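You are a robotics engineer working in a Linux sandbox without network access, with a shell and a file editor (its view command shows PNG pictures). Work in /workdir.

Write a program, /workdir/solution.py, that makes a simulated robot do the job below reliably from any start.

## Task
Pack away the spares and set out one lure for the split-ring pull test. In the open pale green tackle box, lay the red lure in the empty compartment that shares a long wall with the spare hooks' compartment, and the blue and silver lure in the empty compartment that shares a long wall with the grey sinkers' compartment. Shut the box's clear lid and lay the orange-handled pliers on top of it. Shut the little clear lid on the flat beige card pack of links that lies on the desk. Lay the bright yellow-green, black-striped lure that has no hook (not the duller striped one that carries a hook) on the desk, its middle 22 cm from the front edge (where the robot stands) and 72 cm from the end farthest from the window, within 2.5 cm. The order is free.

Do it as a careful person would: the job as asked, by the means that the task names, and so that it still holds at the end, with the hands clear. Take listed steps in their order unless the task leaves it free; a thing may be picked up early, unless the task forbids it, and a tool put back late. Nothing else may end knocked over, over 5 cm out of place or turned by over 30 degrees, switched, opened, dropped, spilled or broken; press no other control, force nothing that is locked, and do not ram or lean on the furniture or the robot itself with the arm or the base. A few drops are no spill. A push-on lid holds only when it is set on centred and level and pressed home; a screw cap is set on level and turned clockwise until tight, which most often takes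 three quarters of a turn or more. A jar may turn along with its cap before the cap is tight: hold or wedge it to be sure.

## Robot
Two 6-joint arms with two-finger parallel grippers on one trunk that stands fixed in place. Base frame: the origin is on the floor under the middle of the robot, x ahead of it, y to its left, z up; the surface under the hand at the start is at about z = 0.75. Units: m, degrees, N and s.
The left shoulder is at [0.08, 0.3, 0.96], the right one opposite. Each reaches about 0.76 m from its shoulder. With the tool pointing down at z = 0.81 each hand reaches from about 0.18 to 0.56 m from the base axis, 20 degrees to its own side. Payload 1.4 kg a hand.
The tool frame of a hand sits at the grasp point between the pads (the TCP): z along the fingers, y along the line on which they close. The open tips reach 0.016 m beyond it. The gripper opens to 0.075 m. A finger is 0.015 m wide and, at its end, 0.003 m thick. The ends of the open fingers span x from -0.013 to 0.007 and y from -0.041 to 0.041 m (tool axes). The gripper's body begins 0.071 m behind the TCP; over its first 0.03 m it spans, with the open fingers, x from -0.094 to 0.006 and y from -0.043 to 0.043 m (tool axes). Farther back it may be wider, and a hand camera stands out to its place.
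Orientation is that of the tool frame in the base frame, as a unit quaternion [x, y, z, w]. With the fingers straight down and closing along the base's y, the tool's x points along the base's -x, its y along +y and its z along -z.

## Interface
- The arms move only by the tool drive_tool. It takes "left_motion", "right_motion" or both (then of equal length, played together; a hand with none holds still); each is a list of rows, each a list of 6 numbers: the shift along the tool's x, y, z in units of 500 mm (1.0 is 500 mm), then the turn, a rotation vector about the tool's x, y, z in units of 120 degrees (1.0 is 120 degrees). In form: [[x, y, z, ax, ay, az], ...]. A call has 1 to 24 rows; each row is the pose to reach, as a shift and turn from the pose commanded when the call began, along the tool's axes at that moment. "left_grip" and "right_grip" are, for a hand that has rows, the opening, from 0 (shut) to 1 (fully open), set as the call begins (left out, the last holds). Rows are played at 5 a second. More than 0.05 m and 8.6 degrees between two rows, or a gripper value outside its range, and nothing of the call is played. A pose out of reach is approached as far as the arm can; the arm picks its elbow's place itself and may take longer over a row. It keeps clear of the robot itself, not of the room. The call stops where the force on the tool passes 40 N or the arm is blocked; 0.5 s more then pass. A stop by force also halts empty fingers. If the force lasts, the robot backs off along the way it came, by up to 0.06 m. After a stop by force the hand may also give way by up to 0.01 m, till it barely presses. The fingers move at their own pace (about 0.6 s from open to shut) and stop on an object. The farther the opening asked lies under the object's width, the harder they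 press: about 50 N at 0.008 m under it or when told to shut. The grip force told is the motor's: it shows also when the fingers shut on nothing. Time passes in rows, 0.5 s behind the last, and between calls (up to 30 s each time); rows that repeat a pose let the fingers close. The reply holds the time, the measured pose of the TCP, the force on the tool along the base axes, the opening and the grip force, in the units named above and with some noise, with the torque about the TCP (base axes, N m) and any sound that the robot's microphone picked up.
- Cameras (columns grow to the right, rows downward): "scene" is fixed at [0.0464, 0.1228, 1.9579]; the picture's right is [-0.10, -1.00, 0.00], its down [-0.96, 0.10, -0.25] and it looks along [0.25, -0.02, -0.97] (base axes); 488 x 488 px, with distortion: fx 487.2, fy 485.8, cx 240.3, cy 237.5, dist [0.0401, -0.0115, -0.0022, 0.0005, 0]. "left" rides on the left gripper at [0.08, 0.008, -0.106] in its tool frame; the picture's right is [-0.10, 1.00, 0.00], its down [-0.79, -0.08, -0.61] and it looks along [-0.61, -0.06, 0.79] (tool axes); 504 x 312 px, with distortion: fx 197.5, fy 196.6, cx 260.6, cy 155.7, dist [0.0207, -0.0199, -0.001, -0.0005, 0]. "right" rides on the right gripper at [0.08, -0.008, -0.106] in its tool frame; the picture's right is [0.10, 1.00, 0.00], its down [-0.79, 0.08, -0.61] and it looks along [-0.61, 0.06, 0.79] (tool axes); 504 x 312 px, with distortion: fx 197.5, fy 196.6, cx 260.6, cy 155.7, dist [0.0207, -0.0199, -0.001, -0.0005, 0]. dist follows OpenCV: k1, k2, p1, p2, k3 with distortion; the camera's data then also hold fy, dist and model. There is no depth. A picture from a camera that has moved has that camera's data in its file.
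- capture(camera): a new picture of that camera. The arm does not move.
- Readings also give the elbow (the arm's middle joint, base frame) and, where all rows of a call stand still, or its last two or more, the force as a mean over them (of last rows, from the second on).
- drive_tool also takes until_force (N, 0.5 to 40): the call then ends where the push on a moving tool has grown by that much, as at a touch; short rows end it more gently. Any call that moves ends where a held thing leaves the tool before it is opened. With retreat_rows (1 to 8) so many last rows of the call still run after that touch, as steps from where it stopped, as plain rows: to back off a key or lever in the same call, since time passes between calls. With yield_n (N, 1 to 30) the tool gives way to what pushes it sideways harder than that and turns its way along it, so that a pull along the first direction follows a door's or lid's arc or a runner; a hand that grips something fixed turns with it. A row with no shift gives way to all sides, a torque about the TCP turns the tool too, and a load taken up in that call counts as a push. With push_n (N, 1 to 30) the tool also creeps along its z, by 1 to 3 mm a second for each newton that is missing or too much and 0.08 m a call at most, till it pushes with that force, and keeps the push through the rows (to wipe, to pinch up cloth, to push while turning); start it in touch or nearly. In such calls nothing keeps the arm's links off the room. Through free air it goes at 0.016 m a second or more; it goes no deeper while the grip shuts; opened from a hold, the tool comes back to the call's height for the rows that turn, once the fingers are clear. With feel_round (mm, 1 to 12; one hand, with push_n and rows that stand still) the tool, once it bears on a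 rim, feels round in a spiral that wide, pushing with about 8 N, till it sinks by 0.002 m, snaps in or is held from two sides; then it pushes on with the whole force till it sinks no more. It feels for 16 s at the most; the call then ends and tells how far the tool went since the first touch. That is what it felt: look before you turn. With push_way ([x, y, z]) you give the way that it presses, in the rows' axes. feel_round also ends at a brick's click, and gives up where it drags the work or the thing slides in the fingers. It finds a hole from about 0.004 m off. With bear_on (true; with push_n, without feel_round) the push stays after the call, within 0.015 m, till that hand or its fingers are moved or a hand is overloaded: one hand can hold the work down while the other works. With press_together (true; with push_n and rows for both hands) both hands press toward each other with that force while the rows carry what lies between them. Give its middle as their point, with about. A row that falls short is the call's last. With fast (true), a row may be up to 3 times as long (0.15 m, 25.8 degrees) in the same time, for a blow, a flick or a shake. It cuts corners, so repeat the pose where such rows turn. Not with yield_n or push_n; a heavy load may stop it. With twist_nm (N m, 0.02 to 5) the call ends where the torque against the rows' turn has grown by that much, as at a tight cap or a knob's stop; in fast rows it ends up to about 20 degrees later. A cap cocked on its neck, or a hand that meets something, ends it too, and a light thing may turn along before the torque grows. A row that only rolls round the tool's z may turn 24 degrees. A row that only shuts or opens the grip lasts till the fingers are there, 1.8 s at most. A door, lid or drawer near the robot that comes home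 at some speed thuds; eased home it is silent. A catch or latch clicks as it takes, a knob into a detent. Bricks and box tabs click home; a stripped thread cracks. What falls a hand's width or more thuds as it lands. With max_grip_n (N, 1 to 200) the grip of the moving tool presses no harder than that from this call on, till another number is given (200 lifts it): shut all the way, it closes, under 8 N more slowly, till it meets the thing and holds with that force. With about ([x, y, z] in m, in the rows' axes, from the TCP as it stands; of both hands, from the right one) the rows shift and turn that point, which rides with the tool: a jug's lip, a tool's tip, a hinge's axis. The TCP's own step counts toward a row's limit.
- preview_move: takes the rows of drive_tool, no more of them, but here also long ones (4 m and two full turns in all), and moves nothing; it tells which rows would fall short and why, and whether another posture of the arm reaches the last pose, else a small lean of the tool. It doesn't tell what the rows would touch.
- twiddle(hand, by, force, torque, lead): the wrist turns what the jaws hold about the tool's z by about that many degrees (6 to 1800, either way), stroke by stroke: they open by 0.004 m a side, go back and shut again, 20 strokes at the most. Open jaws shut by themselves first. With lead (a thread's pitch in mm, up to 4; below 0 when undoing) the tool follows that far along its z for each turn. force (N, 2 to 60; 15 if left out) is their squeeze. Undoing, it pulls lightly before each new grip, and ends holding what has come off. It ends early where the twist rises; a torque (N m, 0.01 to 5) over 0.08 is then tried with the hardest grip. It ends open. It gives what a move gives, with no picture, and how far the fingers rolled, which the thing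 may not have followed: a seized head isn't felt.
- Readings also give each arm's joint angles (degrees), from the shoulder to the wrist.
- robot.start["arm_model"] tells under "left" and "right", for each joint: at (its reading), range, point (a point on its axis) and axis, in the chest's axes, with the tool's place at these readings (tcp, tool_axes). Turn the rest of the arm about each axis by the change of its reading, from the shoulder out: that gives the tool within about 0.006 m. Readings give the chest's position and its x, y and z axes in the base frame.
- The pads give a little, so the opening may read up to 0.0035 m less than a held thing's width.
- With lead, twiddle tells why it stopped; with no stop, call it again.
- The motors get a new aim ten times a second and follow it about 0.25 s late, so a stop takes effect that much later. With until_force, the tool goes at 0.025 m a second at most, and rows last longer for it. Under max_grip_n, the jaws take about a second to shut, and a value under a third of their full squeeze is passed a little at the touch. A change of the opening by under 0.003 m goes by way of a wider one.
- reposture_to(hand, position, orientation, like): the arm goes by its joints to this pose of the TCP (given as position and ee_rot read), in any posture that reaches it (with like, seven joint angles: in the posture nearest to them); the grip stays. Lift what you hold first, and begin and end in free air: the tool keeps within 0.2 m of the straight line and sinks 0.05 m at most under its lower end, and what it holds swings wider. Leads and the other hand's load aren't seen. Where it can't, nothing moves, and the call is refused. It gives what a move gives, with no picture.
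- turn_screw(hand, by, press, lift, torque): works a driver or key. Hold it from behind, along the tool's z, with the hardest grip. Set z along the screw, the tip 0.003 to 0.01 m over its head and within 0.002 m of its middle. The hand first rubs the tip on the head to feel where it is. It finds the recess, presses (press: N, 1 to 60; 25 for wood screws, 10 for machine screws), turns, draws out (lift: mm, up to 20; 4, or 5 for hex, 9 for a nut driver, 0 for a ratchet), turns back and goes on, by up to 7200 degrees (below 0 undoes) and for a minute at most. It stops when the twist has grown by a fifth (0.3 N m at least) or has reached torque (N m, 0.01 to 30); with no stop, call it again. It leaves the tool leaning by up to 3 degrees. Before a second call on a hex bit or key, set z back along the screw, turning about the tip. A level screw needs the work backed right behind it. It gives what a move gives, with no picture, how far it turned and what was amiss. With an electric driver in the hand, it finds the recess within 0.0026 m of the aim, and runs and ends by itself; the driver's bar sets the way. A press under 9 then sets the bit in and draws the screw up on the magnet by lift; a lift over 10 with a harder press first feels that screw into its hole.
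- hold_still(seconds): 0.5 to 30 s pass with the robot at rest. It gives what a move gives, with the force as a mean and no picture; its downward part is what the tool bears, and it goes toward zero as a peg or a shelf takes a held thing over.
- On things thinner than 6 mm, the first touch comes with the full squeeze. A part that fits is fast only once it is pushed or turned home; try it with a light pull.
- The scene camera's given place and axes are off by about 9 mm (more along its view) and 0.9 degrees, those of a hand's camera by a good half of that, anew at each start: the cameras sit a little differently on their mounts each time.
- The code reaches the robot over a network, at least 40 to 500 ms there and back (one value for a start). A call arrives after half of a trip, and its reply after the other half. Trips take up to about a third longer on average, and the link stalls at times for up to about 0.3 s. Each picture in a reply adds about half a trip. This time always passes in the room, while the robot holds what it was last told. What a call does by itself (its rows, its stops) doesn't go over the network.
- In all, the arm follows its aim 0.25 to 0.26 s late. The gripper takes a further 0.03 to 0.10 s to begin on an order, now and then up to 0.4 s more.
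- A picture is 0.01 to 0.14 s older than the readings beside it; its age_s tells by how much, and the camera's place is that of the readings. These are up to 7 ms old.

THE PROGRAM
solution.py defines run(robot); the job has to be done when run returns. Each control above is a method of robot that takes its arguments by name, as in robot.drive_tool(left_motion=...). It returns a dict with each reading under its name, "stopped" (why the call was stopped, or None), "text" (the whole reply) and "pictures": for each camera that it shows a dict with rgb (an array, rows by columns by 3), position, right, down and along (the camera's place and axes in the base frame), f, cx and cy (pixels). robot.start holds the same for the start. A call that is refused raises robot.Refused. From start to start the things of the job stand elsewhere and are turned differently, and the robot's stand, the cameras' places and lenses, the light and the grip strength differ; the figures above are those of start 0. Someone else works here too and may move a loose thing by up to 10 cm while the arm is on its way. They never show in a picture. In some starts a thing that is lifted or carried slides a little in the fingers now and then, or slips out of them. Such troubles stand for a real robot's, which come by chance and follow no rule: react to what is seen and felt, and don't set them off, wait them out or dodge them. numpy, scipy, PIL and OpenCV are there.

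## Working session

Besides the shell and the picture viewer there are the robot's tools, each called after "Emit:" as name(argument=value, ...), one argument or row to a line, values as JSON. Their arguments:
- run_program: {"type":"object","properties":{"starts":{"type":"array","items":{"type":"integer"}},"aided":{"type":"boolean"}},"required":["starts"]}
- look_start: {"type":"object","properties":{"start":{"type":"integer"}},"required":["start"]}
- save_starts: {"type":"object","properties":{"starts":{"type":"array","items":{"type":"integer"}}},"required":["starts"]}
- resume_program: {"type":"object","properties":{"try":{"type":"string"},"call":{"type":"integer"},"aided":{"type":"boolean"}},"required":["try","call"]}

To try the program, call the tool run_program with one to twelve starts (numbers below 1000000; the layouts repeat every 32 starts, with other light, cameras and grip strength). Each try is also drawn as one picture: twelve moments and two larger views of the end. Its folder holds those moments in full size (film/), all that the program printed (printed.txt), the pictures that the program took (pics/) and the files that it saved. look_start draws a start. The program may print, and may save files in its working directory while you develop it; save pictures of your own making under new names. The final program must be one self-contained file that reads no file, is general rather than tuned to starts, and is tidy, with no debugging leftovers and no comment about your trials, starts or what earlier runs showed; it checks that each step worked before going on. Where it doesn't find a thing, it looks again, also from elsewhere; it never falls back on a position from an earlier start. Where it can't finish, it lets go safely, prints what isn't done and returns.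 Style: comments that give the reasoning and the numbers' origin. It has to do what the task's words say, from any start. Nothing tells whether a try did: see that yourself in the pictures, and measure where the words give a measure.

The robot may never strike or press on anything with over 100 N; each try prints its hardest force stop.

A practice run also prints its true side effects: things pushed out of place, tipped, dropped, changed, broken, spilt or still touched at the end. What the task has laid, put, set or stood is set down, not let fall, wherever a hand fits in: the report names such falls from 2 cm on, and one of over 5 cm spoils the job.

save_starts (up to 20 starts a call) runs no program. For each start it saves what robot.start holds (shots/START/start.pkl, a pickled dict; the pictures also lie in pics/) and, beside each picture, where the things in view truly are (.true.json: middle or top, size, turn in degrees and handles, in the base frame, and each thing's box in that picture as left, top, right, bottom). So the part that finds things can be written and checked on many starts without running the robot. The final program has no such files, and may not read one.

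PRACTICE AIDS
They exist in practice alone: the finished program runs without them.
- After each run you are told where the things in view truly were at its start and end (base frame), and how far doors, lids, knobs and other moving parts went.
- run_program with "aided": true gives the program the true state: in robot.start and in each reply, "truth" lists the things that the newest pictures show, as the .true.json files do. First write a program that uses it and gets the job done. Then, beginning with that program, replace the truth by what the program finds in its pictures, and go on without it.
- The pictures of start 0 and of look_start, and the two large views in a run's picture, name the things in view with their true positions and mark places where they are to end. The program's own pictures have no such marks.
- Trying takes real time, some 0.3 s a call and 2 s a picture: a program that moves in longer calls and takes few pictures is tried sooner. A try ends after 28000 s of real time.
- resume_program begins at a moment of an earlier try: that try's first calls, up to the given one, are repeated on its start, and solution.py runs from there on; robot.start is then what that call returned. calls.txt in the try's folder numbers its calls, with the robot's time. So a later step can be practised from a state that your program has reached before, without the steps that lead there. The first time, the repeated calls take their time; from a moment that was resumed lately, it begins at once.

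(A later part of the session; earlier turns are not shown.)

```bash
cd /workdir && ls && wc -l src/*.py dev_*.py && cat runs/008_start0/log.txt | head -150
```

```text
dev_aided.py
dev_head.py
ld.py
lib
mont.py
pics
runs
shots
solution.py
src
start0
t1.py
t2.py
t3.py
t4.py
t5.py
t6.py
v
  133 src/10_geometry.py
  115 src/20_views.py
  245 src/30_calibration.py
  130 src/35_things.py
  114 src/50_planning.py
  218 src/55_grasps.py
  130 src/60_arm.py
   80 dev_aided.py
   37 dev_head.py
 1202 total
   17 1.281573994264692e-15 [-12.2772   5.896   97.7384  71.3659  89.7998  -2.2626]
   25 look left call 7 True [-3.8 -9.  -6.9] [-1.34  2.68 -0.41] 0.6
   25 9.904622257587299e-15 [ 13.3291  12.95    95.1312  57.3472 107.028  -67.0898]
   34 look left call 9 True [-0.5  3.2  2. ] [0.59 0.61 0.23] 0.6
   34 3.737316439324288e-15 [  7.5174   5.9215 102.8866  45.8364  87.5144  74.1911]
   42 look left call 11 True [ 2.7  1.6 -0.6] [ 0.56  0.37 -0.13] 0.8
   42 4.707349025923297e-15 [30.9894 12.7074 89.7049 62.6623 91.5461  5.7926]
   48 look left call 13 True [-1.5  3.   0.3] [ 0.39 -0.23  0.09] 1.2
   48 mount [-0.0028 -0.0014  0.002  -0.0029 -0.0015 -0.0009 -0.0018]
   48 tips [array([419.9744, 286.359 ]), array([646.6076, 268.3797])]
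   48 mount [-0.0028 -0.0038  0.0049 -0.0009 -0.0017 -0.0025  0.0002] off [-0.2983  0.1475 -0.0688  3.0062 -0.2433 -1.1655]
   52 1.4298705695742835e-15 [-12.3014   5.8918  97.7543  71.3522  89.8007  -2.2981]
   58 look right call 16 True [-4.9 -3.5 -1.2] [ 0.59  1.92 -0.71] 0.5
   58 9.881472936912188e-15 [ 13.2931  12.9096  95.1983  57.3088 107.023  -67.137 ]
   67 look right call 18 True [-5.2  0.9 -3.8] [-0.08  0.27  0.05] 0.7
   67 3.819536098834123e-15 [  7.4852   5.9314 102.8783  45.8327  87.5044  74.1507]
   78 look right call 20 True [-0.2  3.2 -1.8] [-0.61  0.08  0.11] 0.9
   78 4.552345141720439e-15 [30.9728 12.6782 89.7549 62.6388 91.5449  5.7652]
   86 look right call 22 True [-1.4 -0.1  0.7] [-0.33  0.04 -0.27] 0.9
   86 mount [ 0.0019  0.0013  0.001  -0.0023 -0.0009 -0.0001 -0.0014]
   86 tips [array([399.7297, 264.3919]), array([634.3378, 283.3108])]
   86 mount [ 0.0009 -0.0024  0.0082 -0.002  -0.0011  0.0004  0.0008] off [ 0.2508  0.2502 -0.0182  1.7978  0.1678  0.4004]
   87 look cost 0.2687451141918671
   96 look right call 24 True [ 0.4 -0.8 -0. ] [-0.37 -0.13 -0.11] 0.7
   97 push cost 0.033568436151630944 [12.2673 28.4485 79.7117 67.9041 94.5282 83.035 ] [ 8.4686 43.8809 57.3934 75.4761 88.4542 79.2623]
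  112 look right call 28 True [-0.   1.5 -0.9] [-0.38 -0.09  0.28] 0.9
  119 look right call 30 True [-0.2  1.2 -0.2] [-0.17 -0.08  0.14] 0.5
  119 lid 97.28571428571429 102.9 100.0 [ 0.0021 -0.0011 -0.0028  0.0082  0.0085  0.0012] [-6.4, -0.4, -0.9]
  125 look right call 32 True [-0.2  0.7  0.2] [-0.1  -0.04  0.11] 0.3
  125 lid 101.85714285714286 108.1 100.0 [ 0.0009 -0.0008 -0.0018  0.0055  0.0092  0.0029] [-2.1, 0.1, 0.4]
  130 look right call 34 True [ 0.1  0.2 -0. ] [ 0.01 -0.02  0.1 ] 0.2
  130 lid 106.42857142857143 115.0 100.0 [ 0.0006 -0.0011 -0.0024  0.0088  0.008   0.0018] [-7.0, -0.4, -1.5]
  137 look right call 36 True [0.1 0.4 0.1] [-0.07  0.03  0.12] 0.4
  137 lid 111.0 115.0 100.0 [ 0.0037 -0.0003 -0.0025  0.0071 -0.0042  0.0022] [-7.3, 0.0, -1.8]
  143 look cost 0.26127628537812775
  152 look right call 40 True [ 0.7 -0.3  0.1] [-0.11  0.1  -0.03] 0.4
  153 red lure grasp 0.09067414804146776 [37.1518  0.6518 -0.1858]
  168 look right call 43 True [ 0.7 -1.3 -1.9] [-0.52 -0.15 -0.15] 1.1
  171 descend 0.025 [-2.  -1.7 -5.2] [-0.5  0.1  0.6] [-0.1, 0.4, 1.9]
  174 look right call 45 True [ 0.1 -1.4 -1.6] [-0.47 -0.24 -0.15] 1.0
  177 descend 0.01 [1.4 1.5 3.1] [ 0.3 -0.1 -0. ] [-1.4, -2.5, 0.8]
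  179 descend 0.0 [ 0.3  0.3 -2.8] [ 0.1 -0.1 -0. ] [-0.6, -1.2, 3.1]
  182 grip 0.0108 49.7
  185 look right call 49 True [-0.1 -2.2 -1.1] [-0.26 -0.09  0.21] 0.7
  190 grip 0.0108 50.0 [0.02, 0.03, 0.0]
  193 look right call 51 True [-0.4 -1.2 -1.6] [-0.29  0.05  0.24] 0.8
  194 lay 0.0078076477922778805 0.0070946477353572845 [-0.0465  0.3722 -3.2617] [-0.0004  0.0018  0.3441]
  212 look right call 53 True [-1.   2.4 -0. ] [-0.13 -0.04  0.09] 0.7
  212 grip 0.0108
  212 held: true [ 0.4417 -0.1285  0.823 ] thought [ 0.4326 -0.134   0.8155] 78
  217 descend 0.035 [ 0.1 -2.1 -5.8] [-0.6  0.8  0.2] [0.1, 1.4, 1.7]
  221 descend 0.015 [-0.5 -1.1  0.5] [-0.  -0.1 -0.2] [-0.2, 0.9, 1.3]
  224 descend 0.0 [-0.3 -0.   0.7] [ 0.2 -0.3 -0.1] [-1.7, 0.0, 1.0]
  227 look right call 57 True [-0.7  2.2  0.6] [-0.12 -0.09  0.06] 0.5
  227 {'name': 'red lure', 'centre': [0.446, -0.126, 0.766], 'size': [0.065, 0.031, 0.011], 'yaw': 87.0, 'tilt': 78, 'foot_top_z': [0.743, 0.789]}
  238 look right call 60 True [-0.9  1.4 -0.4] [-0.19 -0.02 -0.04] 0.5
  238 {'name': 'red lure', 'centre': [0.45, -0.13, 0.759], 'size': [0.065, 0.031, 0.011], 'yaw': 90.0, 'tilt': 0, 'foot_top_z': [0.753, 0.764]} [ 0.434 -0.131  0.753]
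  240 blue lure grasp 0.190174987692494 [55.5692  3.0537  1.0829]
  252 look right call 62 True [0.1 1.1 0.5] [ 0.24 -0.25  0.09] 0.8
  255 descend 0.025 [-2.3  1.1 -3.3] [ 0.4  0.5 -0.3] [0.9, -0.4, 2.0]
  258 look right call 64 True [ 0.  -0.3  0.7] [ 0.21 -0.33 -0.07] 0.7
  260 descend 0.01 [ 0.8  1.  -0.5] [ 0.2 -0.   0. ] [-1.1, -0.2, 1.7]
  262 descend 0.0 [ 0.  -0.6  1.2] [-0.3  0.   0.3] [0.1, -0.1, 2.6]
  265 grip 0.0276 49.9
  267 look right call 68 True [ 0.3 -1.1  0.4] [ 0.14 -0.27 -0.15] 0.5
  273 grip 0.0276 50.4 [0.01, -0.04, -0.02]
  275 look right call 70 True [ 0.6  1.  -0.6] [ 0.36 -0.24  0.1 ] 0.9
  276 lay 0.09873630003177655 0.0062588416039943695 [-3.1453  3.5676  7.388 ] [-0.0017  0.0049  0.2086]
  296 look right call 72 True [ 0.4 -2.4  0.8] [ 0.08 -0.26 -0.24] 0.8
  296 grip 0.0276
  296 held: true [ 0.4471 -0.221   0.817 ] thought [ 0.4355 -0.2201  0.817 ] 9
  301 descend 0.035 [ 0.2  0.3 -3.2] [-0.1  0.2 -0.1] [-0.7, -0.7, 1.8]
  305 descend 0.015 [ -1.4   0.2 -11.8] [-0.2  0.6 -0.1] [-2.2, -1.0, 8.9]
  310 descend 0.0 [-21.9  -1.7 -19.1] [-0.5  4.9 -0. ] [-6.7, -2.8, 17.2]
  313 look right call 76 True [ 1.3 -1.3  3.7] [-0.04 -0.33 -0.27] 1.2
  313 {'name': 'blue lure', 'centre': [0.475, -0.227, 0.783], 'size': [0.07, 0.032, 0.011], 'yaw': -91.0, 'tilt': 14, 'foot_top_z': [0.773, 0.793]}
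  325 look right call 79 True [-0.1 -2.2  0.1] [ 0.11 -0.12 -0.1 ] 0.7
  325 {'name': 'blue lure', 'centre': [0.466, -0.225, 0.759], 'size': [0.07, 0.032, 0.011], 'yaw': -65.0, 'tilt': 0, 'foot_top_z': [0.753, 0.764]} [ 0.434 -0.229  0.753]
  325 look cost 0.10653023124759638
  329 look right call 81 True [ 0.3 -0.8 -0.2] [ 0.06 -0.06  0.09] 0.4
  330 push cost 0.06145201269762434 [ 14.4134  53.0951  41.7437  74.5217  81.1518 -70.3681] [ 28.737   25.8444 114.8711  36.5671  90.5577 -56.1699]
  342 look right call 85 True [-2.5  2.  -0.6] [ 0.06 -0.04 -0.09] 1.2
  347 look right call 87 True [-1.   0.9 -0.2] [-0.04  0.09 -0.04] 0.5
  347 lid 92.31428571428572 94.8 100.0 [-0.0005  0.0016  0.0047 -0.0021 -0.0117 -0.0067] [5.1, 0.1, 0.8]
  353 look right call 89 True [-0.6  0.6 -0.5] [ 0.01  0.1  -0.  ] 0.3
  353 lid 61.542857142857144 2.4 100.0 [-0.0005  0.0004  0.0036  0.0011 -0.0127 -0.0008] [4.5, 0.9, 0.8]
  358 look right call 91 True [-0.2  0.7 -0.4] [-0.16  0.14 -0.13] 0.5
  358 lid 30.771428571428586 2.4 100.0 [-0.0002  0.0014  0.0017 -0.0027 -0.009  -0.0008] [2.8, 0.0, -1.0]
  363 look right call 93 True [-0.6  0.7  0. ] [-0.2  -0.08 -0.21] 0.4
  363 lid 0.0 2.2 100.0 [-0.0017 -0.0014 -0.0054 -0.0125  0.011  -0.0022] [-0.6, -0.8, 2.2]
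  367 look right call 95 True [-0.5  0.4  0.3] [-0.16 -0.07 -0.09] 0.3
  367 press 0.004 1.9 100.0 6.1 -0.0 [-0.0023 -0.0013 -0.0047 -0.0095  0.011  -0.0022] [-0.6, -1.8, 5.8]
  370    call 96 drive_tool ['heard: thud']
  372 look right call 97 True [-0.4  0.6  0.2] [-0.19 -0.06 -0.09] 0.3
  372 press 0.008 -0.0 100.0 -0.0 -0.0 [-0.003  -0.0012 -0.0005 -0.0066  0.0108 -0.0009] [-0.1, 0.5, 7.6]
  376 look right call 99 True [-0.8  0.6  0.8] [-0.25 -0.12 -0.06] 0.4
  376 press 0.014 -0.0 100.0 -0.0 -0.0 [-0.003  -0.0011 -0.     -0.0034  0.0137 -0.0008] [-0.1, 2.1, 10.9]
  381 look right call 101 True [-0.9  1.2  1.6] [-0.34 -0.18  0.08] 0.8
  381 press 0.02 -0.0 100.0 -0.0 -0.0 [-0.0029 -0.0009  0.0003  0.0025  0.0166  0.0007] [-2.2, 0.2, 12.9]
  386 look right call 103 True [-0.6  1.1  2.2] [-0.3  -0.17  0.09] 0.9
  386 press 0.03 -0.0 100.0 -0.0 -0.0 [-0.0031 -0.0009  0.0012  0.0087  0.0223  0.0008] [-4.8, -0.9, 18.1]
  390 look cost 0.11321110309155948
  394 look right call 107 True [-0.1 -1.3 -1. ] [-0.02  0.   -0.29] 0.6
  402 pliers grasp 0.632354065828111 [-33.6906  25.5829   0.1917]
  410 look left call 111 True [-1.6  0.4  1.7] [ 0.23  0.26 -0.41] 0.8
  412 descend 0.025 [ 1.6 -0.4 -4.4] [0.1 0.1 0. ] [-2.3, 2.6, 0.8]
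  415 look left call 113 True [-2.7 -1.1  0.6] [ 0.16  0.25 -0.53] 0.9
  418 descend 0.01 [ 0.1  1.  -0.2] [0.1 0.3 0.1] [-2.2, 1.3, 1.4]
  419 descend 0.0 [ 1.8 -0.5 -2.1] [-0.2 -0.4  0.1] [-4.7, 3.4, 2.1]
  420 grip 0.0503 50.6
  423 look left call 117 True [-1.7  0.2  1.7] [-0.03  0.58 -0.37] 0.5
  426 grip 0.0503 49.7 [-0.07, 0.01, -0.04]
  428 look left call 119 True [-0.  -1.6  0.6] [0.35 0.5  0.16] 0.5
  429 lay 0.3185573098788178 0.07146132 [14.3954 25.2324  5.144 ] [-0.0073 -0.0084  0.6092]
  439 look left call 121 True [-1.8  2.6 -2.7] [ 0.82 -0.23  0.41] 1.6
  439 grip 0.0503
  439 held: true [ 0.418 -0.138  0.847] thought [ 0.403  -0.1491  0.8484] 5
  442 descend 0.035 [ 2.5 -8.6  7.3] [-1.8 -1.2 -0.6] [-5.2, 7.1, -2.3]
  444 descend 0.015 [-0.6  2.6 -3.3] [0.7 0.3 0.1] [-7.0, 9.9, -3.1]
  447 descend 0.0 [-0.3  0.8 -1.8] [0.4 0.2 0.2] [-0.6, 1.1, -1.0]
  451 look left call 125 False
  451 {'name': 'pliers', 'centre': [0.424, -0.159, 0.8], 'size': [0.173, 0.04, 0.016], 'yaw': 103.0, 'tilt': 5, 'foot_top_z': [0.79, 0.81], 'handles': [[0.426, -0.2, 0.799]]}
  463 look left call 128 True [-3.5  0.5 -2.4] [ 0.53 -0.24  0.12] 1.3
  463 {'name': 'pliers', 'centre': [0.425, -0.159, 0.797], 'size': [0.173, 0.04, 0.016], 'yaw': 103.0, 'tilt': 1, 'foot_top_z': [0.788, 0.806], 'handles': [[0.427, -0.2, 0.796]]} [ 0.417 -0.177  0.79 ]
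  463 look cost 0.553839279692613
  475 look left call 130 True [-0.5 -1.2  0.3] [0.47 0.16 0.02] 0.6
  476 push cost 0.00038290815285867087 [  2.1098  25.8378 115.6555  38.9214  90.0864  72.0803] [ 1.8    41.1555 96.4352 42.6612 90.2084 71.7702]
  493 look left call 133 True [ 1.8 -0.5 -0.6] [0.11 0.02 0.01] 0.7
  500 look left call 135 True [1.3 0.  0.3] [ 0.03 -0.18  0.  ] 0.5
  500 lid 85.71428571428572 -0.0 79.5 [-0.0005  0.0004 -0.0017 -0.0027  0.0076  0.0044] [-4.3, -0.4, 0.2]
  508 look left call 137 True [ 1.  -0.4  0.5] [-0.03 -0.16 -0.04] 0.4
  508 lid 57.142857142857146 -0.0 57.5 [-0.0003  0.0005 -0.0017 -0.002   0.0067  0.001 ] [-4.3, -0.2, 1.4]
  515 look left call 139 True [ 0.9 -0.3  0.7] [-0.05 -0.02 -0.02] 0.5
  515 lid 28.571428571428584 -0.0 34.3 [ 0.0005  0.0004 -0.003  -0.0028  0.0047 -0.0012] [-1.5, -1.1, 0.3]
  521 look left call 141 True [ 0.6 -0.4  0.7] [-0.04 -0.01 -0.04] 0.4
  521 lid 0.0 -0.0 7.5 [ 0.0014  0.0001 -0.0033  0.0006 -0.0061 -0.0017] [-4.1, -1.1, 0.7]
  526 look left call 143 True [ 0.7 -0.   0.8] [-0.02 -0.01  0.02] 0.4
  526 press 0.004 -0.0 3.4 -0.0 -0.0 [-0.0001  0.0004 -0.0003 -0.0014 -0.0003 -0.0018] [-1.6, -1.0, 1.2]
  530    call 144 drive_tool ['heard: thud']
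  533 look left call 145 True [1.  0.4 1.2] [-0.11 -0.01  0.01] 0.5
  533 press 0.008 -0.0 -0.0 -0.0 -0.0 [-0.0027  0.0009  0.0022 -0.0007  0.0119 -0.0005] [-0.6, -0.2, 3.2]
  539 look left call 147 True [ 0.7 -0.1  1.5] [-0.13 -0.03 -0.04] 0.5
  539 press 0.014 -0.0 -0.0 -0.0 -0.0 [-0.0027  0.0006  0.0028 -0.0005  0.012  -0.0024] [-2.4, 0.1, 3.8]
  546 look left call 149 True [0.9 0.9 1.9] [-0.12 -0.08  0.13] 0.7
  546 press 0.02 -0.0 -0.0 -0.0 -0.0 [-0.0032  0.0009  0.0033  0.0056  0.014  -0.0013] [-1.4, -0.9, 7.5]
  555 look left call 151 True [0.9 0.5 2.8] [-0.22 -0.08  0.12] 1.0
  555 press 0.03 -0.0 -0.0 -0.0 -0.0 [-0.004   0.0025  0.0042  0.0134  0.017   0.0009] [-4.2, 0.3, 10.5]
  563 look cost 0.3321358367008687
  568 look left call 155 True [0.6 0.  0.3] [-0.11  0.19 -0.05] 0.6
  570 lime lure grasp 0.0006612381084147634 [32.774  -0.0757 -0.1401]
```

```bash
cd /workdir && cat src/10_geometry.py src/20_views.py
```

```text
import cv2
import numpy as np
from scipy.spatial.transform import Rotation

# All lengths are in metres and all angles in radians; DEG turns degrees into radians.
DEG = np.pi / 180
UP = np.array([0.0, 0.0, 1.0])
DESK_Z = 0.75                           # from the task; the calibration takes up what it is off by
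TOOL_DOWN = np.diag([-1.0, 1.0, -1.0])  # the tool's axes with the fingers straight down
TIP_Z = 0.016                           # the fingertips reach this far beyond the TCP
FULL_OPENING = 0.075


class Trouble(Exception):
    """A step could not be done as planned."""


# ---------------------------------------------------------------------------------------------
# Geometry
# ---------------------------------------------------------------------------------------------

def rot(vector):
    return Rotation.from_rotvec(np.reshape(vector, (-1, 3))).as_matrix().reshape(np.shape(vector) + (3,))


def rotvec(matrix):
    """The rotation vector of a turn, or a stack of turns, of less than 180 degrees."""
    sine = (matrix - transposed(matrix))[..., [2, 0, 1], [1, 2, 0]] / 2
    size = np.linalg.norm(sine, axis=-1, keepdims=True) + 1e-12
    return sine / size * np.arctan2(size, (np.trace(matrix, 0, -2, -1)[..., None] - 1) / 2)


def turn(axis, angle):
    """Rotation (or a stack of them) about the base's axis 0, 1 or 2."""
    return rot(np.multiply.outer(angle, np.eye(3)[axis]))


def apply(matrix, vector):
    return (matrix @ np.asarray(vector, float)[..., None])[..., 0]


def transposed(matrix):
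    return np.swapaxes(matrix, -1, -2)


def nearest_rotation(matrix):
    u, _, vt = np.linalg.svd(matrix)
    return u @ vt


def wrapped(angle, period=2 * np.pi):
    return (angle + period / 2) % period - period / 2


def tool_axes(yaw, pitch=0.0, roll=0.0):
    """Fingers down and the camera looking towards yaw; pitch swings the fingertips that way,
    roll swings them to the left of it."""
    return turn(2, yaw) @ turn(0, roll) @ turn(1, -np.asarray(pitch)) @ TOOL_DOWN


def search(cost, low, high, count=300, rounds=8, seeds=()):
    """Minimise a vectorised cost within bounds by differential evolution: (best, its cost).
    The costs here have several valleys (a hand can take a thing either way round), which a
    gradient method would not leave."""
    random = np.random.default_rng(0)
    low, high = np.asarray(low, float), np.asarray(high, float)
    tries = np.vstack([random.uniform(low, high, (2 * count, len(low))), *seeds])
    costs = cost(tries)
    for left in range(rounds, 0, -1):
        best = np.argsort(costs)[:6 + count * left // (6 * rounds)]
        a, b, c = tries[random.choice(best, (3, count))]
        noise = random.normal(size=a.shape) * (high - low) * 0.03 * left / rounds
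        new = np.clip(a + 0.5 * (b - c) + noise, low, high)
        tries, costs = np.vstack([tries[best], new]), np.r_[costs[best], cost(new)]
    return tries[np.argmin(costs)], costs.min()


class Chain:
    """The kinematics of one arm, for one posture or a stack of them."""

    JOINTS = [0, 1, 3, 4, 5, 6]  # the third of the seven readings is no joint

    def __init__(self, model, chest):
        self.home = np.radians(model["at"])[self.JOINTS]
        self.low, self.high = np.radians(model["range"])[self.JOINTS].T + [[3 * DEG], [-3 * DEG]]
        # The elbow is straight at a reading of 14 degrees. Near that, a millimetre of reach
        # takes many degrees of it.
        self.low[2] = 32 * DEG
        self.points = np.array(model["point"])[self.JOINTS] + chest
        axes = np.array(model["axis"])[self.JOINTS]
        self.axes = axes / np.linalg.norm(axes, axis=1, keepdims=True)
        self.crosses = [np.cross(np.eye(3), axis) for axis in self.axes]
        self.tcp = np.array(model["tcp"]) + chest
        self.tool = nearest_rotation(np.transpose(model["tool_axes"]))

    def forward(self, q):
        """TCP, tool axes, a point on each joint's axis, and these axes."""
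        angles = np.asarray(q) - self.home
        R, shift, points, axes = np.eye(3), np.zeros(angles.shape[:-1] + (3,)), [], []
        for j, cross in enumerate(self.crosses):
            a = angles[..., j, None, None]
            point = R @ self.points[j] + shift
            R = R @ (np.eye(3) + np.sin(a) * cross + (1 - np.cos(a)) * (cross @ cross))
            shift = point - R @ self.points[j]
            points.append(point)
            axes.append(R @ self.axes[j])
        return R @ self.tcp + shift, R @ self.tool, np.stack(points, -2), np.stack(axes, -2)

    def inverse(self, p, R, near=None):
        """Joint angles within their ranges for a pose, and how far they miss it (a radian counts
        as 0.2 m, the hand's length)."""
        p = np.broadcast_to(p, np.broadcast_shapes(np.shape(p), R.shape[:-1]))
        q = np.array(np.broadcast_to(self.home if near is None else near, p.shape[:-1] + (6,)))
        if near is None:
            away = p - self.points[0]
            q[..., 0] = np.arctan2(away[..., 1], away[..., 0]) * self.axes[0, 2]
            _, now, _, axes = self.forward(q)
            q[..., 5] += np.sum(rotvec(R @ transposed(now)) * axes[..., 5, :], -1)
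        for _ in range(9):
            q = np.clip(q, self.low, self.high)
            at, now, points, axes = self.forward(q)
            miss = np.concatenate([p - at, 0.2 * rotvec(R @ transposed(now))], -1)
            J = np.concatenate([np.cross(axes, at[..., None, :] - points), 0.2 * axes], -1)
            step = np.linalg.solve(J @ transposed(J) + 1e-4 * np.eye(6), J @ miss[..., None])
            q = q + np.clip(step[..., 0], -0.5, 0.5)
        return np.clip(q, self.low, self.high), np.linalg.norm(miss, axis=-1)

    def strain(self, q):
        """0 with every joint 10 degrees or more from its ends, 1 for each one at an end."""
        room = np.minimum(q - self.low, self.high - q)
        return np.sum(np.clip(1 - room / (10 * DEG), 0, None) ** 2, -1)


# ---------------------------------------------------------------------------------------------
# Pictures
# ---------------------------------------------------------------------------------------------

def blur(image, sigma):
    return cv2.GaussianBlur(np.asarray(image, np.float32), (0, 0), sigma)


def disc(radius):
    return cv2.getStructuringElement(cv2.MORPH_ELLIPSE, (2 * radius + 1, 2 * radius + 1))


def morph(mask, operation, radius):
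    return cv2.morphologyEx(mask.astype(np.uint8), operation, disc(radius)) > 0


class Sheet:
    """A grid of square cells on a level plane: rows run along its x, columns along its y."""

    def __init__(self, centre, size, cell, yaw=0.0):
        self.cell = cell
        self.shape = tuple(int(round(s / cell)) for s in size)
        self.steps = turn(2, yaw)[:, :2].T * cell
        self.corner = np.asarray(centre, float) - (np.array(self.shape) - 1) / 2 @ self.steps

    def points(self, cells):
        return self.corner + np.asarray(cells) @ self.steps

    def cells(self, points):
        return (points - self.corner) @ self.steps.T / self.cell ** 2

    def everywhere(self):
        return self.points(np.moveaxis(np.indices(self.shape), 0, -1))

    def read(self, image, points):
        """The image's values at points (rows by columns by 3), 0 outside it."""
        at = self.cells(points).astype(np.float32)
        return cv2.remap(np.asarray(image, np.float32), at[..., 1], at[..., 0], cv2.INTER_LINEAR)


class View:
    """A picture, freed of its lens's distortion at twice the size, and its camera's pose."""

    def __init__(self, picture):
        rgb = np.asarray(picture["rgb"])
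        K = np.array([[picture["f"], 0, picture["cx"]],
                      [0, picture.get("fy", picture["f"]), picture["cy"]], [0, 0, 1]])
        self.K = np.array([[2, 0, 0.5], [0, 2, 0.5], [0, 0, 1]]) @ K
        source = cv2.initUndistortRectifyMap(
            K, np.asarray(picture.get("dist", np.zeros(5)), float), None, self.K,
            (2 * rgb.shape[1], 2 * rgb.shape[0]), cv2.CV_32FC1)
        self.rgb = cv2.remap(rgb, *source, cv2.INTER_CUBIC)
        self.clear = cv2.remap(np.ones(rgb.shape[:2], np.uint8), *source, cv2.INTER_NEAREST)
        self.p = np.array(picture["position"], float)
        self.R = nearest_rotation(np.transpose([picture[k] for k in ("right", "down", "along")]))

    def move(self, change):
        """Shift the camera by change[:3] and turn it by change[3:] (base axes)."""
        self.p, self.R = self.p + change[:3], rot(change[3:]) @ self.R

    def project(self, points):
        seen = (points - self.p) @ self.R @ self.K.T
        return seen[..., :2] / np.maximum(seen[..., 2:], 1e-3)

    def rays(self, pixels):
        pixels = np.asarray(pixels, float)
        rays = np.concatenate([pixels, np.ones_like(pixels[..., :1])], -1)
        rays = rays @ np.linalg.inv(self.K).T @ self.R.T
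        return rays / np.linalg.norm(rays, axis=-1, keepdims=True)

    def on_level(self, pixels, z):
        rays = self.rays(pixels)
        return self.p + rays * (z - self.p[2]) / np.minimum(rays[..., 2:], -1e-3)

    def hide(self, corners, margin):
        """Mark as hidden what lies behind the convex body with these corners."""
        outline = cv2.convexHull(np.clip(self.project(corners), -5000, 5000).astype(np.int32))
        cv2.fillConvexPoly(self.clear, outline, 0)
        cv2.polylines(self.clear, [outline], True, 0, 2 * margin)

    def flatten(self, sheet, image):
        """The image as it falls on the sheet."""
        to_camera = self.R.T @ np.transpose([*sheet.steps[::-1], sheet.corner - self.p])
        flat = cv2.warpPerspective(image, self.K @ to_camera, sheet.shape[::-1],
                                   flags=cv2.INTER_LINEAR | cv2.WARP_INVERSE_MAP)
        rows, columns = np.ogrid[:sheet.shape[0], :sheet.shape[1]]
        flat[to_camera[2, 0] * columns + to_camera[2, 1] * rows + to_camera[2, 2] < 0.02] = 0
        return flat

    def drift(self, points):
        """How the desk points seen at fixed pixels move (x, y) for each part of a move()."""
        away = points - self.p
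        moved = np.concatenate([np.broadcast_to(np.eye(3), (len(away), 3, 3)),
                                transposed(np.cross(np.eye(3), away[:, None]))], -1)
        return moved[:, :2] - (away[:, :2] / away[:, 2:])[..., None] * moved[:, 2:]

    def read_colours(self):
        """Colours as log ratios, which shading leaves alone: red over green and green over blue.
        The cameras' colour casts are taken out by way of the desk's wood, which fills most of
        every picture."""
        r, g, b = np.moveaxis(np.log(blur(self.rgb, 1.0) + 6), -1, 0)
        red, yellow = r - g, g - b
        brown = (self.clear > 0) & (red > 0.2) & (red < 0.8) & (yellow > 0.3) & (r > 3.6)
        if brown.mean() < 0.02:
            raise Trouble("the camera does not see the desk")
        self.wood_colour = np.median(red[brown]), np.median(yellow[brown])
        self.red, self.yellow = red, yellow
        self.light = g - np.median(g[brown])
        self.grey = np.log(self.rgb[..., :2].mean(-1, dtype=np.float32) + 8)
        wood = ((red > 0.12) & (yellow > 0.15) & (red < self.wood_colour[0] + 0.22)
                & (self.light > -1.1) & (self.rgb.max(-1) < 253))
        wood = morph(wood, cv2.MORPH_CLOSE, 2) & (self.clear > 0)
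        self.wood = morph(wood, cv2.MORPH_ERODE, 3)
```

```bash
cd /workdir && cat src/30_calibration.py src/35_things.py
```

```text
# ---------------------------------------------------------------------------------------------
# Calibration on the desk's grain
#
# The hands lie degrees from where they are read, and the scene camera a centimetre or two.
# The scene picture of the wood's grain serves as a map, each hand picture is fitted to it, and
# a Kalman filter explains the fitted poses by the errors of the joints and the cameras.
# ---------------------------------------------------------------------------------------------

MAP_CENTRE, MAP_SIZE = (0.58, 0.0, DESK_Z), (0.768, 1.44)  # all of the desk that the hands see
MAP = Sheet(MAP_CENTRE, MAP_SIZE, 0.002)                   # about the scene camera's resolution
FINE_MAP = Sheet(MAP_CENTRE, MAP_SIZE, 0.001)


def grain(view):
    """The wood's grain on MAP with unit contrast, and where it is seen."""
    size = MAP.shape[::-1]
    grey = cv2.resize(view.flatten(FINE_MAP, view.grey), size, interpolation=cv2.INTER_AREA)
    seen = view.flatten(MAP, view.wood.astype(np.float32)) > 0.99
    # Seen flatter than 27 degrees, the grain is lost in blur and sheen.
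    away = MAP.everywhere() - view.p
    seen = np.float32(seen & (np.hypot(away[..., 0], away[..., 1]) < -2 * away[..., 2]))

    def smooth(image, sigma):
        return blur(image * seen, sigma) / (blur(seen, sigma) + 1e-4)

    band = (smooth(grey, 0.9) - smooth(grey, 4)) * seen  # drops pixel noise and soft shadows
    return np.clip(band / np.sqrt(smooth(band ** 2, 8) + 1e-4), -4, 4), seen


class DeskMap:
    """The grain as the scene camera saw it."""

    def __init__(self, view):
        self.view = view
        self.redraw()

    def redraw(self):
        self.grain, self.seen = grain(self.view)

    def rough_fit(self, view, covariance):
        """Move the view to where most patches of its grain match, within 3 sigma of its pose."""
        patch, reach = 24, 30
        own, seen = grain(view)
        padded = np.pad(self.grain, reach)
        scores, centres = [], []
        for r in range(0, MAP.shape[0] - patch, 16):
            for c in range(0, MAP.shape[1] - patch, 16):
                if seen[r:r + patch, c:c + patch].mean() > 0.5:
                    around = padded[r:r + patch + 2 * reach, c:c + patch + 2 * reach]
                    score = cv2.matchTemplate(around, own[r:r + patch, c:c + patch], cv2.TM_CCORR)
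                    scores.append(np.maximum(score / patch ** 2, 0) ** 2)
                    centres.append((r + patch / 2, c + patch / 2))
        if len(scores) < 4:
            return
        scores = np.array([blur(s, 1.0) + 2 * blur(s, 3.0) for s in scores])
        root = np.linalg.cholesky(covariance)
        drift = view.drift(MAP.points(centres)) @ root / MAP.cell

        def cost(sigmas):
            shifts = np.clip(np.rint(drift @ sigmas.T).astype(int) + reach, 0, 2 * reach)
            found = scores[np.arange(len(scores))[:, None], shifts[:, 0], shifts[:, 1]]
            return 0.002 * np.sum(sigmas ** 2, 1) - found.mean(0)

        view.move(root @ search(cost, [-3] * 6, [3] * 6, 2500, 14)[0])

    def fine_fit(self, view, covariance):
        """Move the view by Lucas-Kanade steps till its grain lies on the map's. Returns the
        pose's information matrix and how the pose follows the scene camera's, or None if the
        grain does not match."""
        patch = 12
        prior, moved = np.linalg.inv(covariance), np.zeros(6)
        for _ in range(10):
            own, seen = grain(view)
            both = morph(seen * self.seen, cv2.MORPH_ERODE, 1)

            def summed(image):
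                return (image * both).reshape(MAP.shape[0] // patch, patch, -1, patch).sum((1, 3))

            used = summed(1) > 0.3 * patch ** 2
            if used.sum() < 25:
                return None
            slopes, error = np.gradient((own + self.grain) / 2, MAP.cell), own - self.grain
            match = summed(own * self.grain)[used] / np.sqrt(
                summed(own ** 2)[used] * summed(self.grain ** 2)[used] + 1e-6)
            # After the smoothing, some 15 cells share their noise.
            weight = np.clip(match - 0.3, 0, 1) / (summed(error ** 2)[used] / summed(1)[used] + 0.1) / 15
            sure = np.array([[summed(a * b)[used] * weight for a in slopes] for b in slopes]).T
            pull = np.array([summed(a * error)[used] * weight for a in slopes]).T
            points = MAP.points((np.argwhere(used) + 0.5) * patch)
            drift = view.drift(points)
            information = np.sum(transposed(drift) @ sure @ drift, 0)
            step = np.linalg.solve(information + prior,
                                   np.einsum("nia,ni->a", drift, pull) - prior @ moved)
            view.move(step)
            moved += step
            if np.abs(drift @ step).mean() < 0.00004:
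                break
        # Grain that matches correlates by 0.8 to 0.9, chance by less than 0.4.
        if np.median(match) < 0.6:
            return None
        coupling = np.sum(transposed(drift) @ sure @ self.view.drift(points), 0)
        return information, np.linalg.solve(information + prior, coupling)


def finger_tip_pixels(views, expected):
    """Where the open fingers end in the picture, or None for a tip that is not plain to see. The
    fingers stay put in the picture while the desk passes by, so the median leaves them dark on
    an even ground."""
    image = np.median([v.rgb[..., 0] / np.median(v.rgb[..., 0][v.wood]) for v in views], 0)
    tips = []
    for u, v in np.rint(expected).astype(int):
        window = blur(image[v - 45:v + 75, u - 60:u + 60], 0.8)
        dark, ground = np.percentile(window[-25:], 10), np.median(window[:45])
        _, labels, stats, _ = cv2.connectedComponentsWithStats(np.uint8(window < (dark + ground) / 2))
        finger = 1 + np.argmax(stats[1:, cv2.CC_STAT_AREA]) if len(stats) > 1 else -1
        rows, columns = np.nonzero(labels == finger)
        if dark > 0.6 * ground or len(rows) < 300 or rows.min() == 0:
            tips.append(None)
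            continue
        end = rows < rows.min() + 8
        tips.append(np.array([u - 60 + columns[end].mean(), v - 45 + rows[end].mean()])
                    if 30 < end.sum() < 150 else None)
    return tips


class Calibration:
    """The state: the scene camera's pose error, then for each arm its joints' offsets, their give
    under the hand's weight, their play, the hand camera's mounting error and the arm's height."""

    # Spreads: the task's figures for the cameras; 2 to 6 degrees at the hand, most of it from the
    # light wrist.
    SCENE = [0.008, 0.008, 0.02] + [0.7 * DEG] * 3
    ARM = np.r_[np.array([0.8, 0.8, 0.8, 3, 2, 2]) * DEG,
                np.array([0.01, 1, 1, 4, 4, 4]) * DEG,
                np.array([0.01, 0.01, 0.01, 0.4, 0.4, 0.4]) * DEG,
                [0.004] * 3, [0.4 * DEG] * 3, 0.003]
    JOINT_NOISE = 0.15 * DEG  # what backlash and friction leave unexplained in each picture

    def __init__(self, chains):
        self.chains = chains
        self.parts = {side: 6 + i * len(self.ARM) + np.arange(len(self.ARM))
                      for i, side in enumerate(chains)}
        self.x = np.zeros(6 + 2 * len(self.ARM))
        self.P = np.diag(np.r_[self.SCENE, self.ARM, self.ARM] ** 2)
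        self.map = None

    def joint_terms(self, side, q):
        """What offset, give and play are multiplied by: 1, the lever of the hand's weight about
        the joint, and the side on which that weight takes up the play."""
        p, R, points, axes = self.chains[side].forward(q)
        weight_at = p + R @ [-0.035, 0, -0.1]
        lever = np.sum(axes * np.cross(weight_at[..., None, :] - points, -UP), -1)
        return np.stack([np.ones_like(lever), lever, np.tanh(lever / 0.01)], -2)

    def joint_error(self, side, q):
        return np.sum(self.joint_terms(side, q) * self.x[self.parts[side][:18]].reshape(3, 6), -2)

    def corrected(self, side, q, p, R):
        """The true pose of something on the hand that is read at (p, R) with joint readings q."""
        read_p, read_R = self.chains[side].forward(q)[:2]
        true_p, true_R = self.chains[side].forward(q + self.joint_error(side, q))[:2]
        change = true_R @ read_R.T
        return true_p + change @ (p - read_p) + UP * self.x[self.parts[side][24]], change @ R

    def command(self, side, q):
        """The pose to ask for, so that the hand truly comes to where the chain has it at q."""
        readings = q - self.joint_error(side, q - self.joint_error(side, q))
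        p, R = self.chains[side].forward(readings)[:2]
        return p - UP * self.x[self.parts[side][24]], R

    def mounted(self, side, p, R):
        mount = self.x[self.parts[side][18:24]]
        return p + R @ mount[:3], R @ rot(mount[3:])

    def expect(self, side, q, p, R):
        """The true pose of the hand camera that is read at (p, R), its slopes against the state,
        and the covariance of what the state does not explain."""
        p, R = self.mounted(side, *self.corrected(side, q, p, R))
        _, _, points, axes = self.chains[side].forward(q)
        by_joint = np.hstack([np.cross(axes, p - points), axes]).T
        slopes = np.zeros((6, len(self.x)))
        slopes[:, self.parts[side]] = np.hstack(
            [by_joint * term for term in self.joint_terms(side, q)]
            + [np.kron(np.eye(2), R), np.eye(6)[:, 2:3]])
        noise = by_joint @ by_joint.T * self.JOINT_NOISE ** 2 + np.eye(6) * 0.0005 ** 2
        return p, R, slopes, noise

    def update(self, miss, slopes, noise):
        """A Kalman step; a reading over 3 sigma off is trusted less. Returns those sigmas."""
        spread = slopes @ self.P @ slopes.T
        sigmas = np.sqrt(miss @ np.linalg.solve(spread + noise, miss) / len(miss))
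        gain = np.linalg.solve(spread + noise * max(1, sigmas / 3) ** 2, slopes @ self.P).T
        self.x += gain @ miss
        self.P -= gain @ slopes @ self.P
        self.P = (self.P + self.P.T) / 2
        self.map.view.move(gain[:6] @ miss)
        self.map.redraw()
        return sigmas

    def locate(self, side, q, view):
        """Give a hand picture its true pose and learn from it. Where the grain does not match, the
        pose is the one that the state expects, and the answer is False."""
        read = view.p, view.R
        p, R, slopes, noise = self.expect(side, q, *read)
        view.p, view.R = p, R
        slopes[:, :6] = -np.eye(6)  # near enough, the map's errors move the view with them
        slopes[:3, 3:6] = np.cross(np.eye(3), self.map.view.p - [*p[:2], DESK_Z]).T
        covariance = slopes @ self.P @ slopes.T + noise
        fit = self.map.fine_fit(view, 9 * covariance) if np.trace(covariance[3:, 3:]) < (2 * DEG) ** 2 else None
        if fit is None:
            view.p, view.R = p, R
            self.map.rough_fit(view, covariance + 9 * noise)
            fit = self.map.fine_fit(view, 9 * covariance)
        if fit is None:
            view.p, view.R = p, R
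            return False
        information, follows = fit
        slopes[:, :6] = -follows
        before = self.x[:6].copy()
        self.last = np.r_[view.p - p, rotvec(view.R @ R.T)]
        self.sigmas = self.update(self.last, slopes,
                                  noise + 2 * np.linalg.inv(information + np.eye(6)))
        view.move(follows @ (self.x[:6] - before))
        return True

    def see_finger_tips(self, side, views, tips, p, R):
        """Learn the camera's mounting from where it sees the tips. Tips and the camera's read pose
        (p, R) are in the tool's frame."""
        K = views[0].K

        def pixels(points):
            at, axes = self.mounted(side, p, R)
            seen = (points - at) @ axes
            return seen, (seen / seen[:, 2:] @ K.T)[:, :2]

        self.tips = finger_tip_pixels(views, pixels(tips)[1])
        for tip, found in zip(tips, self.tips):
            if found is not None:
                (seen,), (expected,) = pixels(tip[None])
                by_point = K[:2, :2] @ np.c_[np.eye(2), -seen[:2] / seen[2]] / seen[2]
                slopes = np.zeros((2, len(self.x)))
                slopes[:, self.parts[side][18:24]] = by_point @ np.c_[-np.eye(3), np.cross(np.eye(3), seen)]
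                self.update(found - expected, slopes, np.diag([1.0, 2.0]) ** 2)


# ---------------------------------------------------------------------------------------------
# The things of the job: their shapes and measured sizes
# ---------------------------------------------------------------------------------------------

class Placed:
    """Something that lies on a level surface; its x axis points towards yaw."""

    def __init__(self, centre, yaw):
        self.centre, self.yaw = np.array(centre, float), float(yaw)
        self.axes = turn(2, yaw)

    def at(self, x, y, z=0.0):
        return self.centre + np.stack(np.broadcast_arrays(x, y, z), -1) @ self.axes.T

    def local(self, points):
        return (points - self.centre) @ self.axes


class Kind:
    """A sort of loose thing. Its outline is given by half widths at stations along its x axis,
    counted from the point where it is gripped: a lure's thickest part, the pliers' balance."""

    def __init__(self, name, stations, half_widths, thickness, opening):
        self.name, self.thickness, self.opening = name, thickness, opening
        self.stations, self.half_widths = np.array(stations), np.array(half_widths)
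        self.length = self.stations[-1] - self.stations[0]
        self.middle = (self.stations[-1] + self.stations[0]) / 2
        self.width = 2 * self.half_width(0.0)

    def half_width(self, x):
        return np.interp(x, self.stations, self.half_widths)

    def spheres(self):
        radius = self.thickness / 2
        x = np.linspace(self.stations[0] + radius, self.stations[-1] - radius, 7)
        y = np.maximum(self.half_width(x) - radius, 0)
        return np.c_[np.r_[x, x], np.r_[y, -y], np.zeros(14), np.full(14, radius)]


# Lures run from head to tail, the pliers from the handles' ends to the jaws.
RED = Kind("red lure", [-0.026, -0.02, -0.008, 0.004, 0.02, 0.039],
           [0.002, 0.008, 0.0115, 0.0115, 0.008, 0.001], 0.011, 0.05)
BLUE = Kind("blue and silver lure", [-0.028, -0.021, -0.008, 0.004, 0.022, 0.042],
            [0.002, 0.008, 0.012, 0.012, 0.008, 0.001], 0.011, 0.05)
LIME = Kind("yellow-green lure", [-0.047, -0.028, -0.02, -0.008, 0.004, 0.02, 0.043],
            [0.002, 0.002, 0.008, 0.0105, 0.0105, 0.007, 0.001], 0.013, 0.05)
PLIERS = Kind("pliers", [-0.0865, -0.05, 0.0, 0.03, 0.055, 0.0865],
              [0.024, 0.025, 0.019, 0.01, 0.013, 0.007], 0.016, 0.066)


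class Thing(Placed):
    """A loose thing; centre is its gripping point, at half its thickness."""

    def __init__(self, kind, centre, yaw):
        super().__init__(centre, yaw)
        self.kind = kind

    def middle(self):
        return self.at(self.kind.middle, 0)

    def block(self):
        size = self.kind.length, 2 * self.kind.half_widths.max(), self.kind.thickness
        return Block(self.middle(), self.axes, size)


class Lid:
    """A lid on a hinge. The hinge runs along the x of axes; shut, the lid points along -y."""

    def __init__(self, hinge, axes, length, width, angle):
        self.hinge, self.axes, self.length, self.width, self.angle = hinge, axes, length, width, angle

    def frame(self, angle):
        return self.axes @ turn(0, -np.asarray(angle))

    def point(self, angle, radius, aside=0.0, above=0.0):
        """A point at a radius from the hinge, aside from the lid's middle and above its outside."""
        return self.hinge + apply(self.frame(angle), np.stack(np.broadcast_arrays(aside, -radius, above), -1))

    def block(self, angle=None):
        angle = self.angle if angle is None else angle
        return Block(self.point(angle, self.length / 2), self.frame(angle), (self.width, self.length, 0.006))


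class TackleBox(Placed):
    """Centre is on the desk. x runs along the hinge, y from the catch's side to the hinge's.
    A compartment is named by its signs of x and y."""

    SIZE = np.array([0.2, 0.14, 0.036])
    COMPARTMENT = np.array([0.094, 0.064])
    PITCH = np.array([0.049, 0.034])  # from the box's middle to a compartment's
    FLOOR, LID_TOP = 0.003, 0.04
    LID_LENGTH, CATCH_RADIUS, CATCH_DEPTH = 0.147, 0.1435, 0.008

    def __init__(self, centre, yaw, lid_angle):
        super().__init__(centre, yaw)
        self.lid = Lid(self.at(0, 0.071, 0.037), self.axes, self.LID_LENGTH, self.SIZE[0], lid_angle)

    def compartment(self, signs):
        return self.at(*(self.PITCH * signs), self.FLOOR)

    def catch(self, angle):
        return self.lid.point(angle, self.CATCH_RADIUS, 0.0, -self.CATCH_DEPTH)

    def body(self, into=None):
        hollow = None
        if into is not None:
            hollow = Block(self.compartment(into), self.axes, (*self.COMPARTMENT, 1.0))
        return Block(self.at(0, 0, 0), self.axes, self.SIZE * [1, 1, 2], hollow)

    def blocks(self, into=None):
        catch = Block(self.catch(self.lid.angle), self.lid.frame(self.lid.angle), (0.03, 0.008, 0.02))
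        return [self.body(into), self.lid.block(), catch]


class LinkPack(Placed):
    """Centre is on the desk. y runs from the blister's end of the card to the printed end."""

    SIZE = np.array([0.064, 0.118, 0.009])

    def __init__(self, centre, yaw, lid_angle):
        super().__init__(centre, yaw)
        self.lid = Lid(self.at(-0.003, -0.014, 0.01), self.axes, 0.043, 0.05, lid_angle)

    def body(self):
        return Block(self.at(0, 0, 0), self.axes, self.SIZE * [1, 1, 2])

    def blocks(self):
        return [self.body(), self.lid.block()]
```

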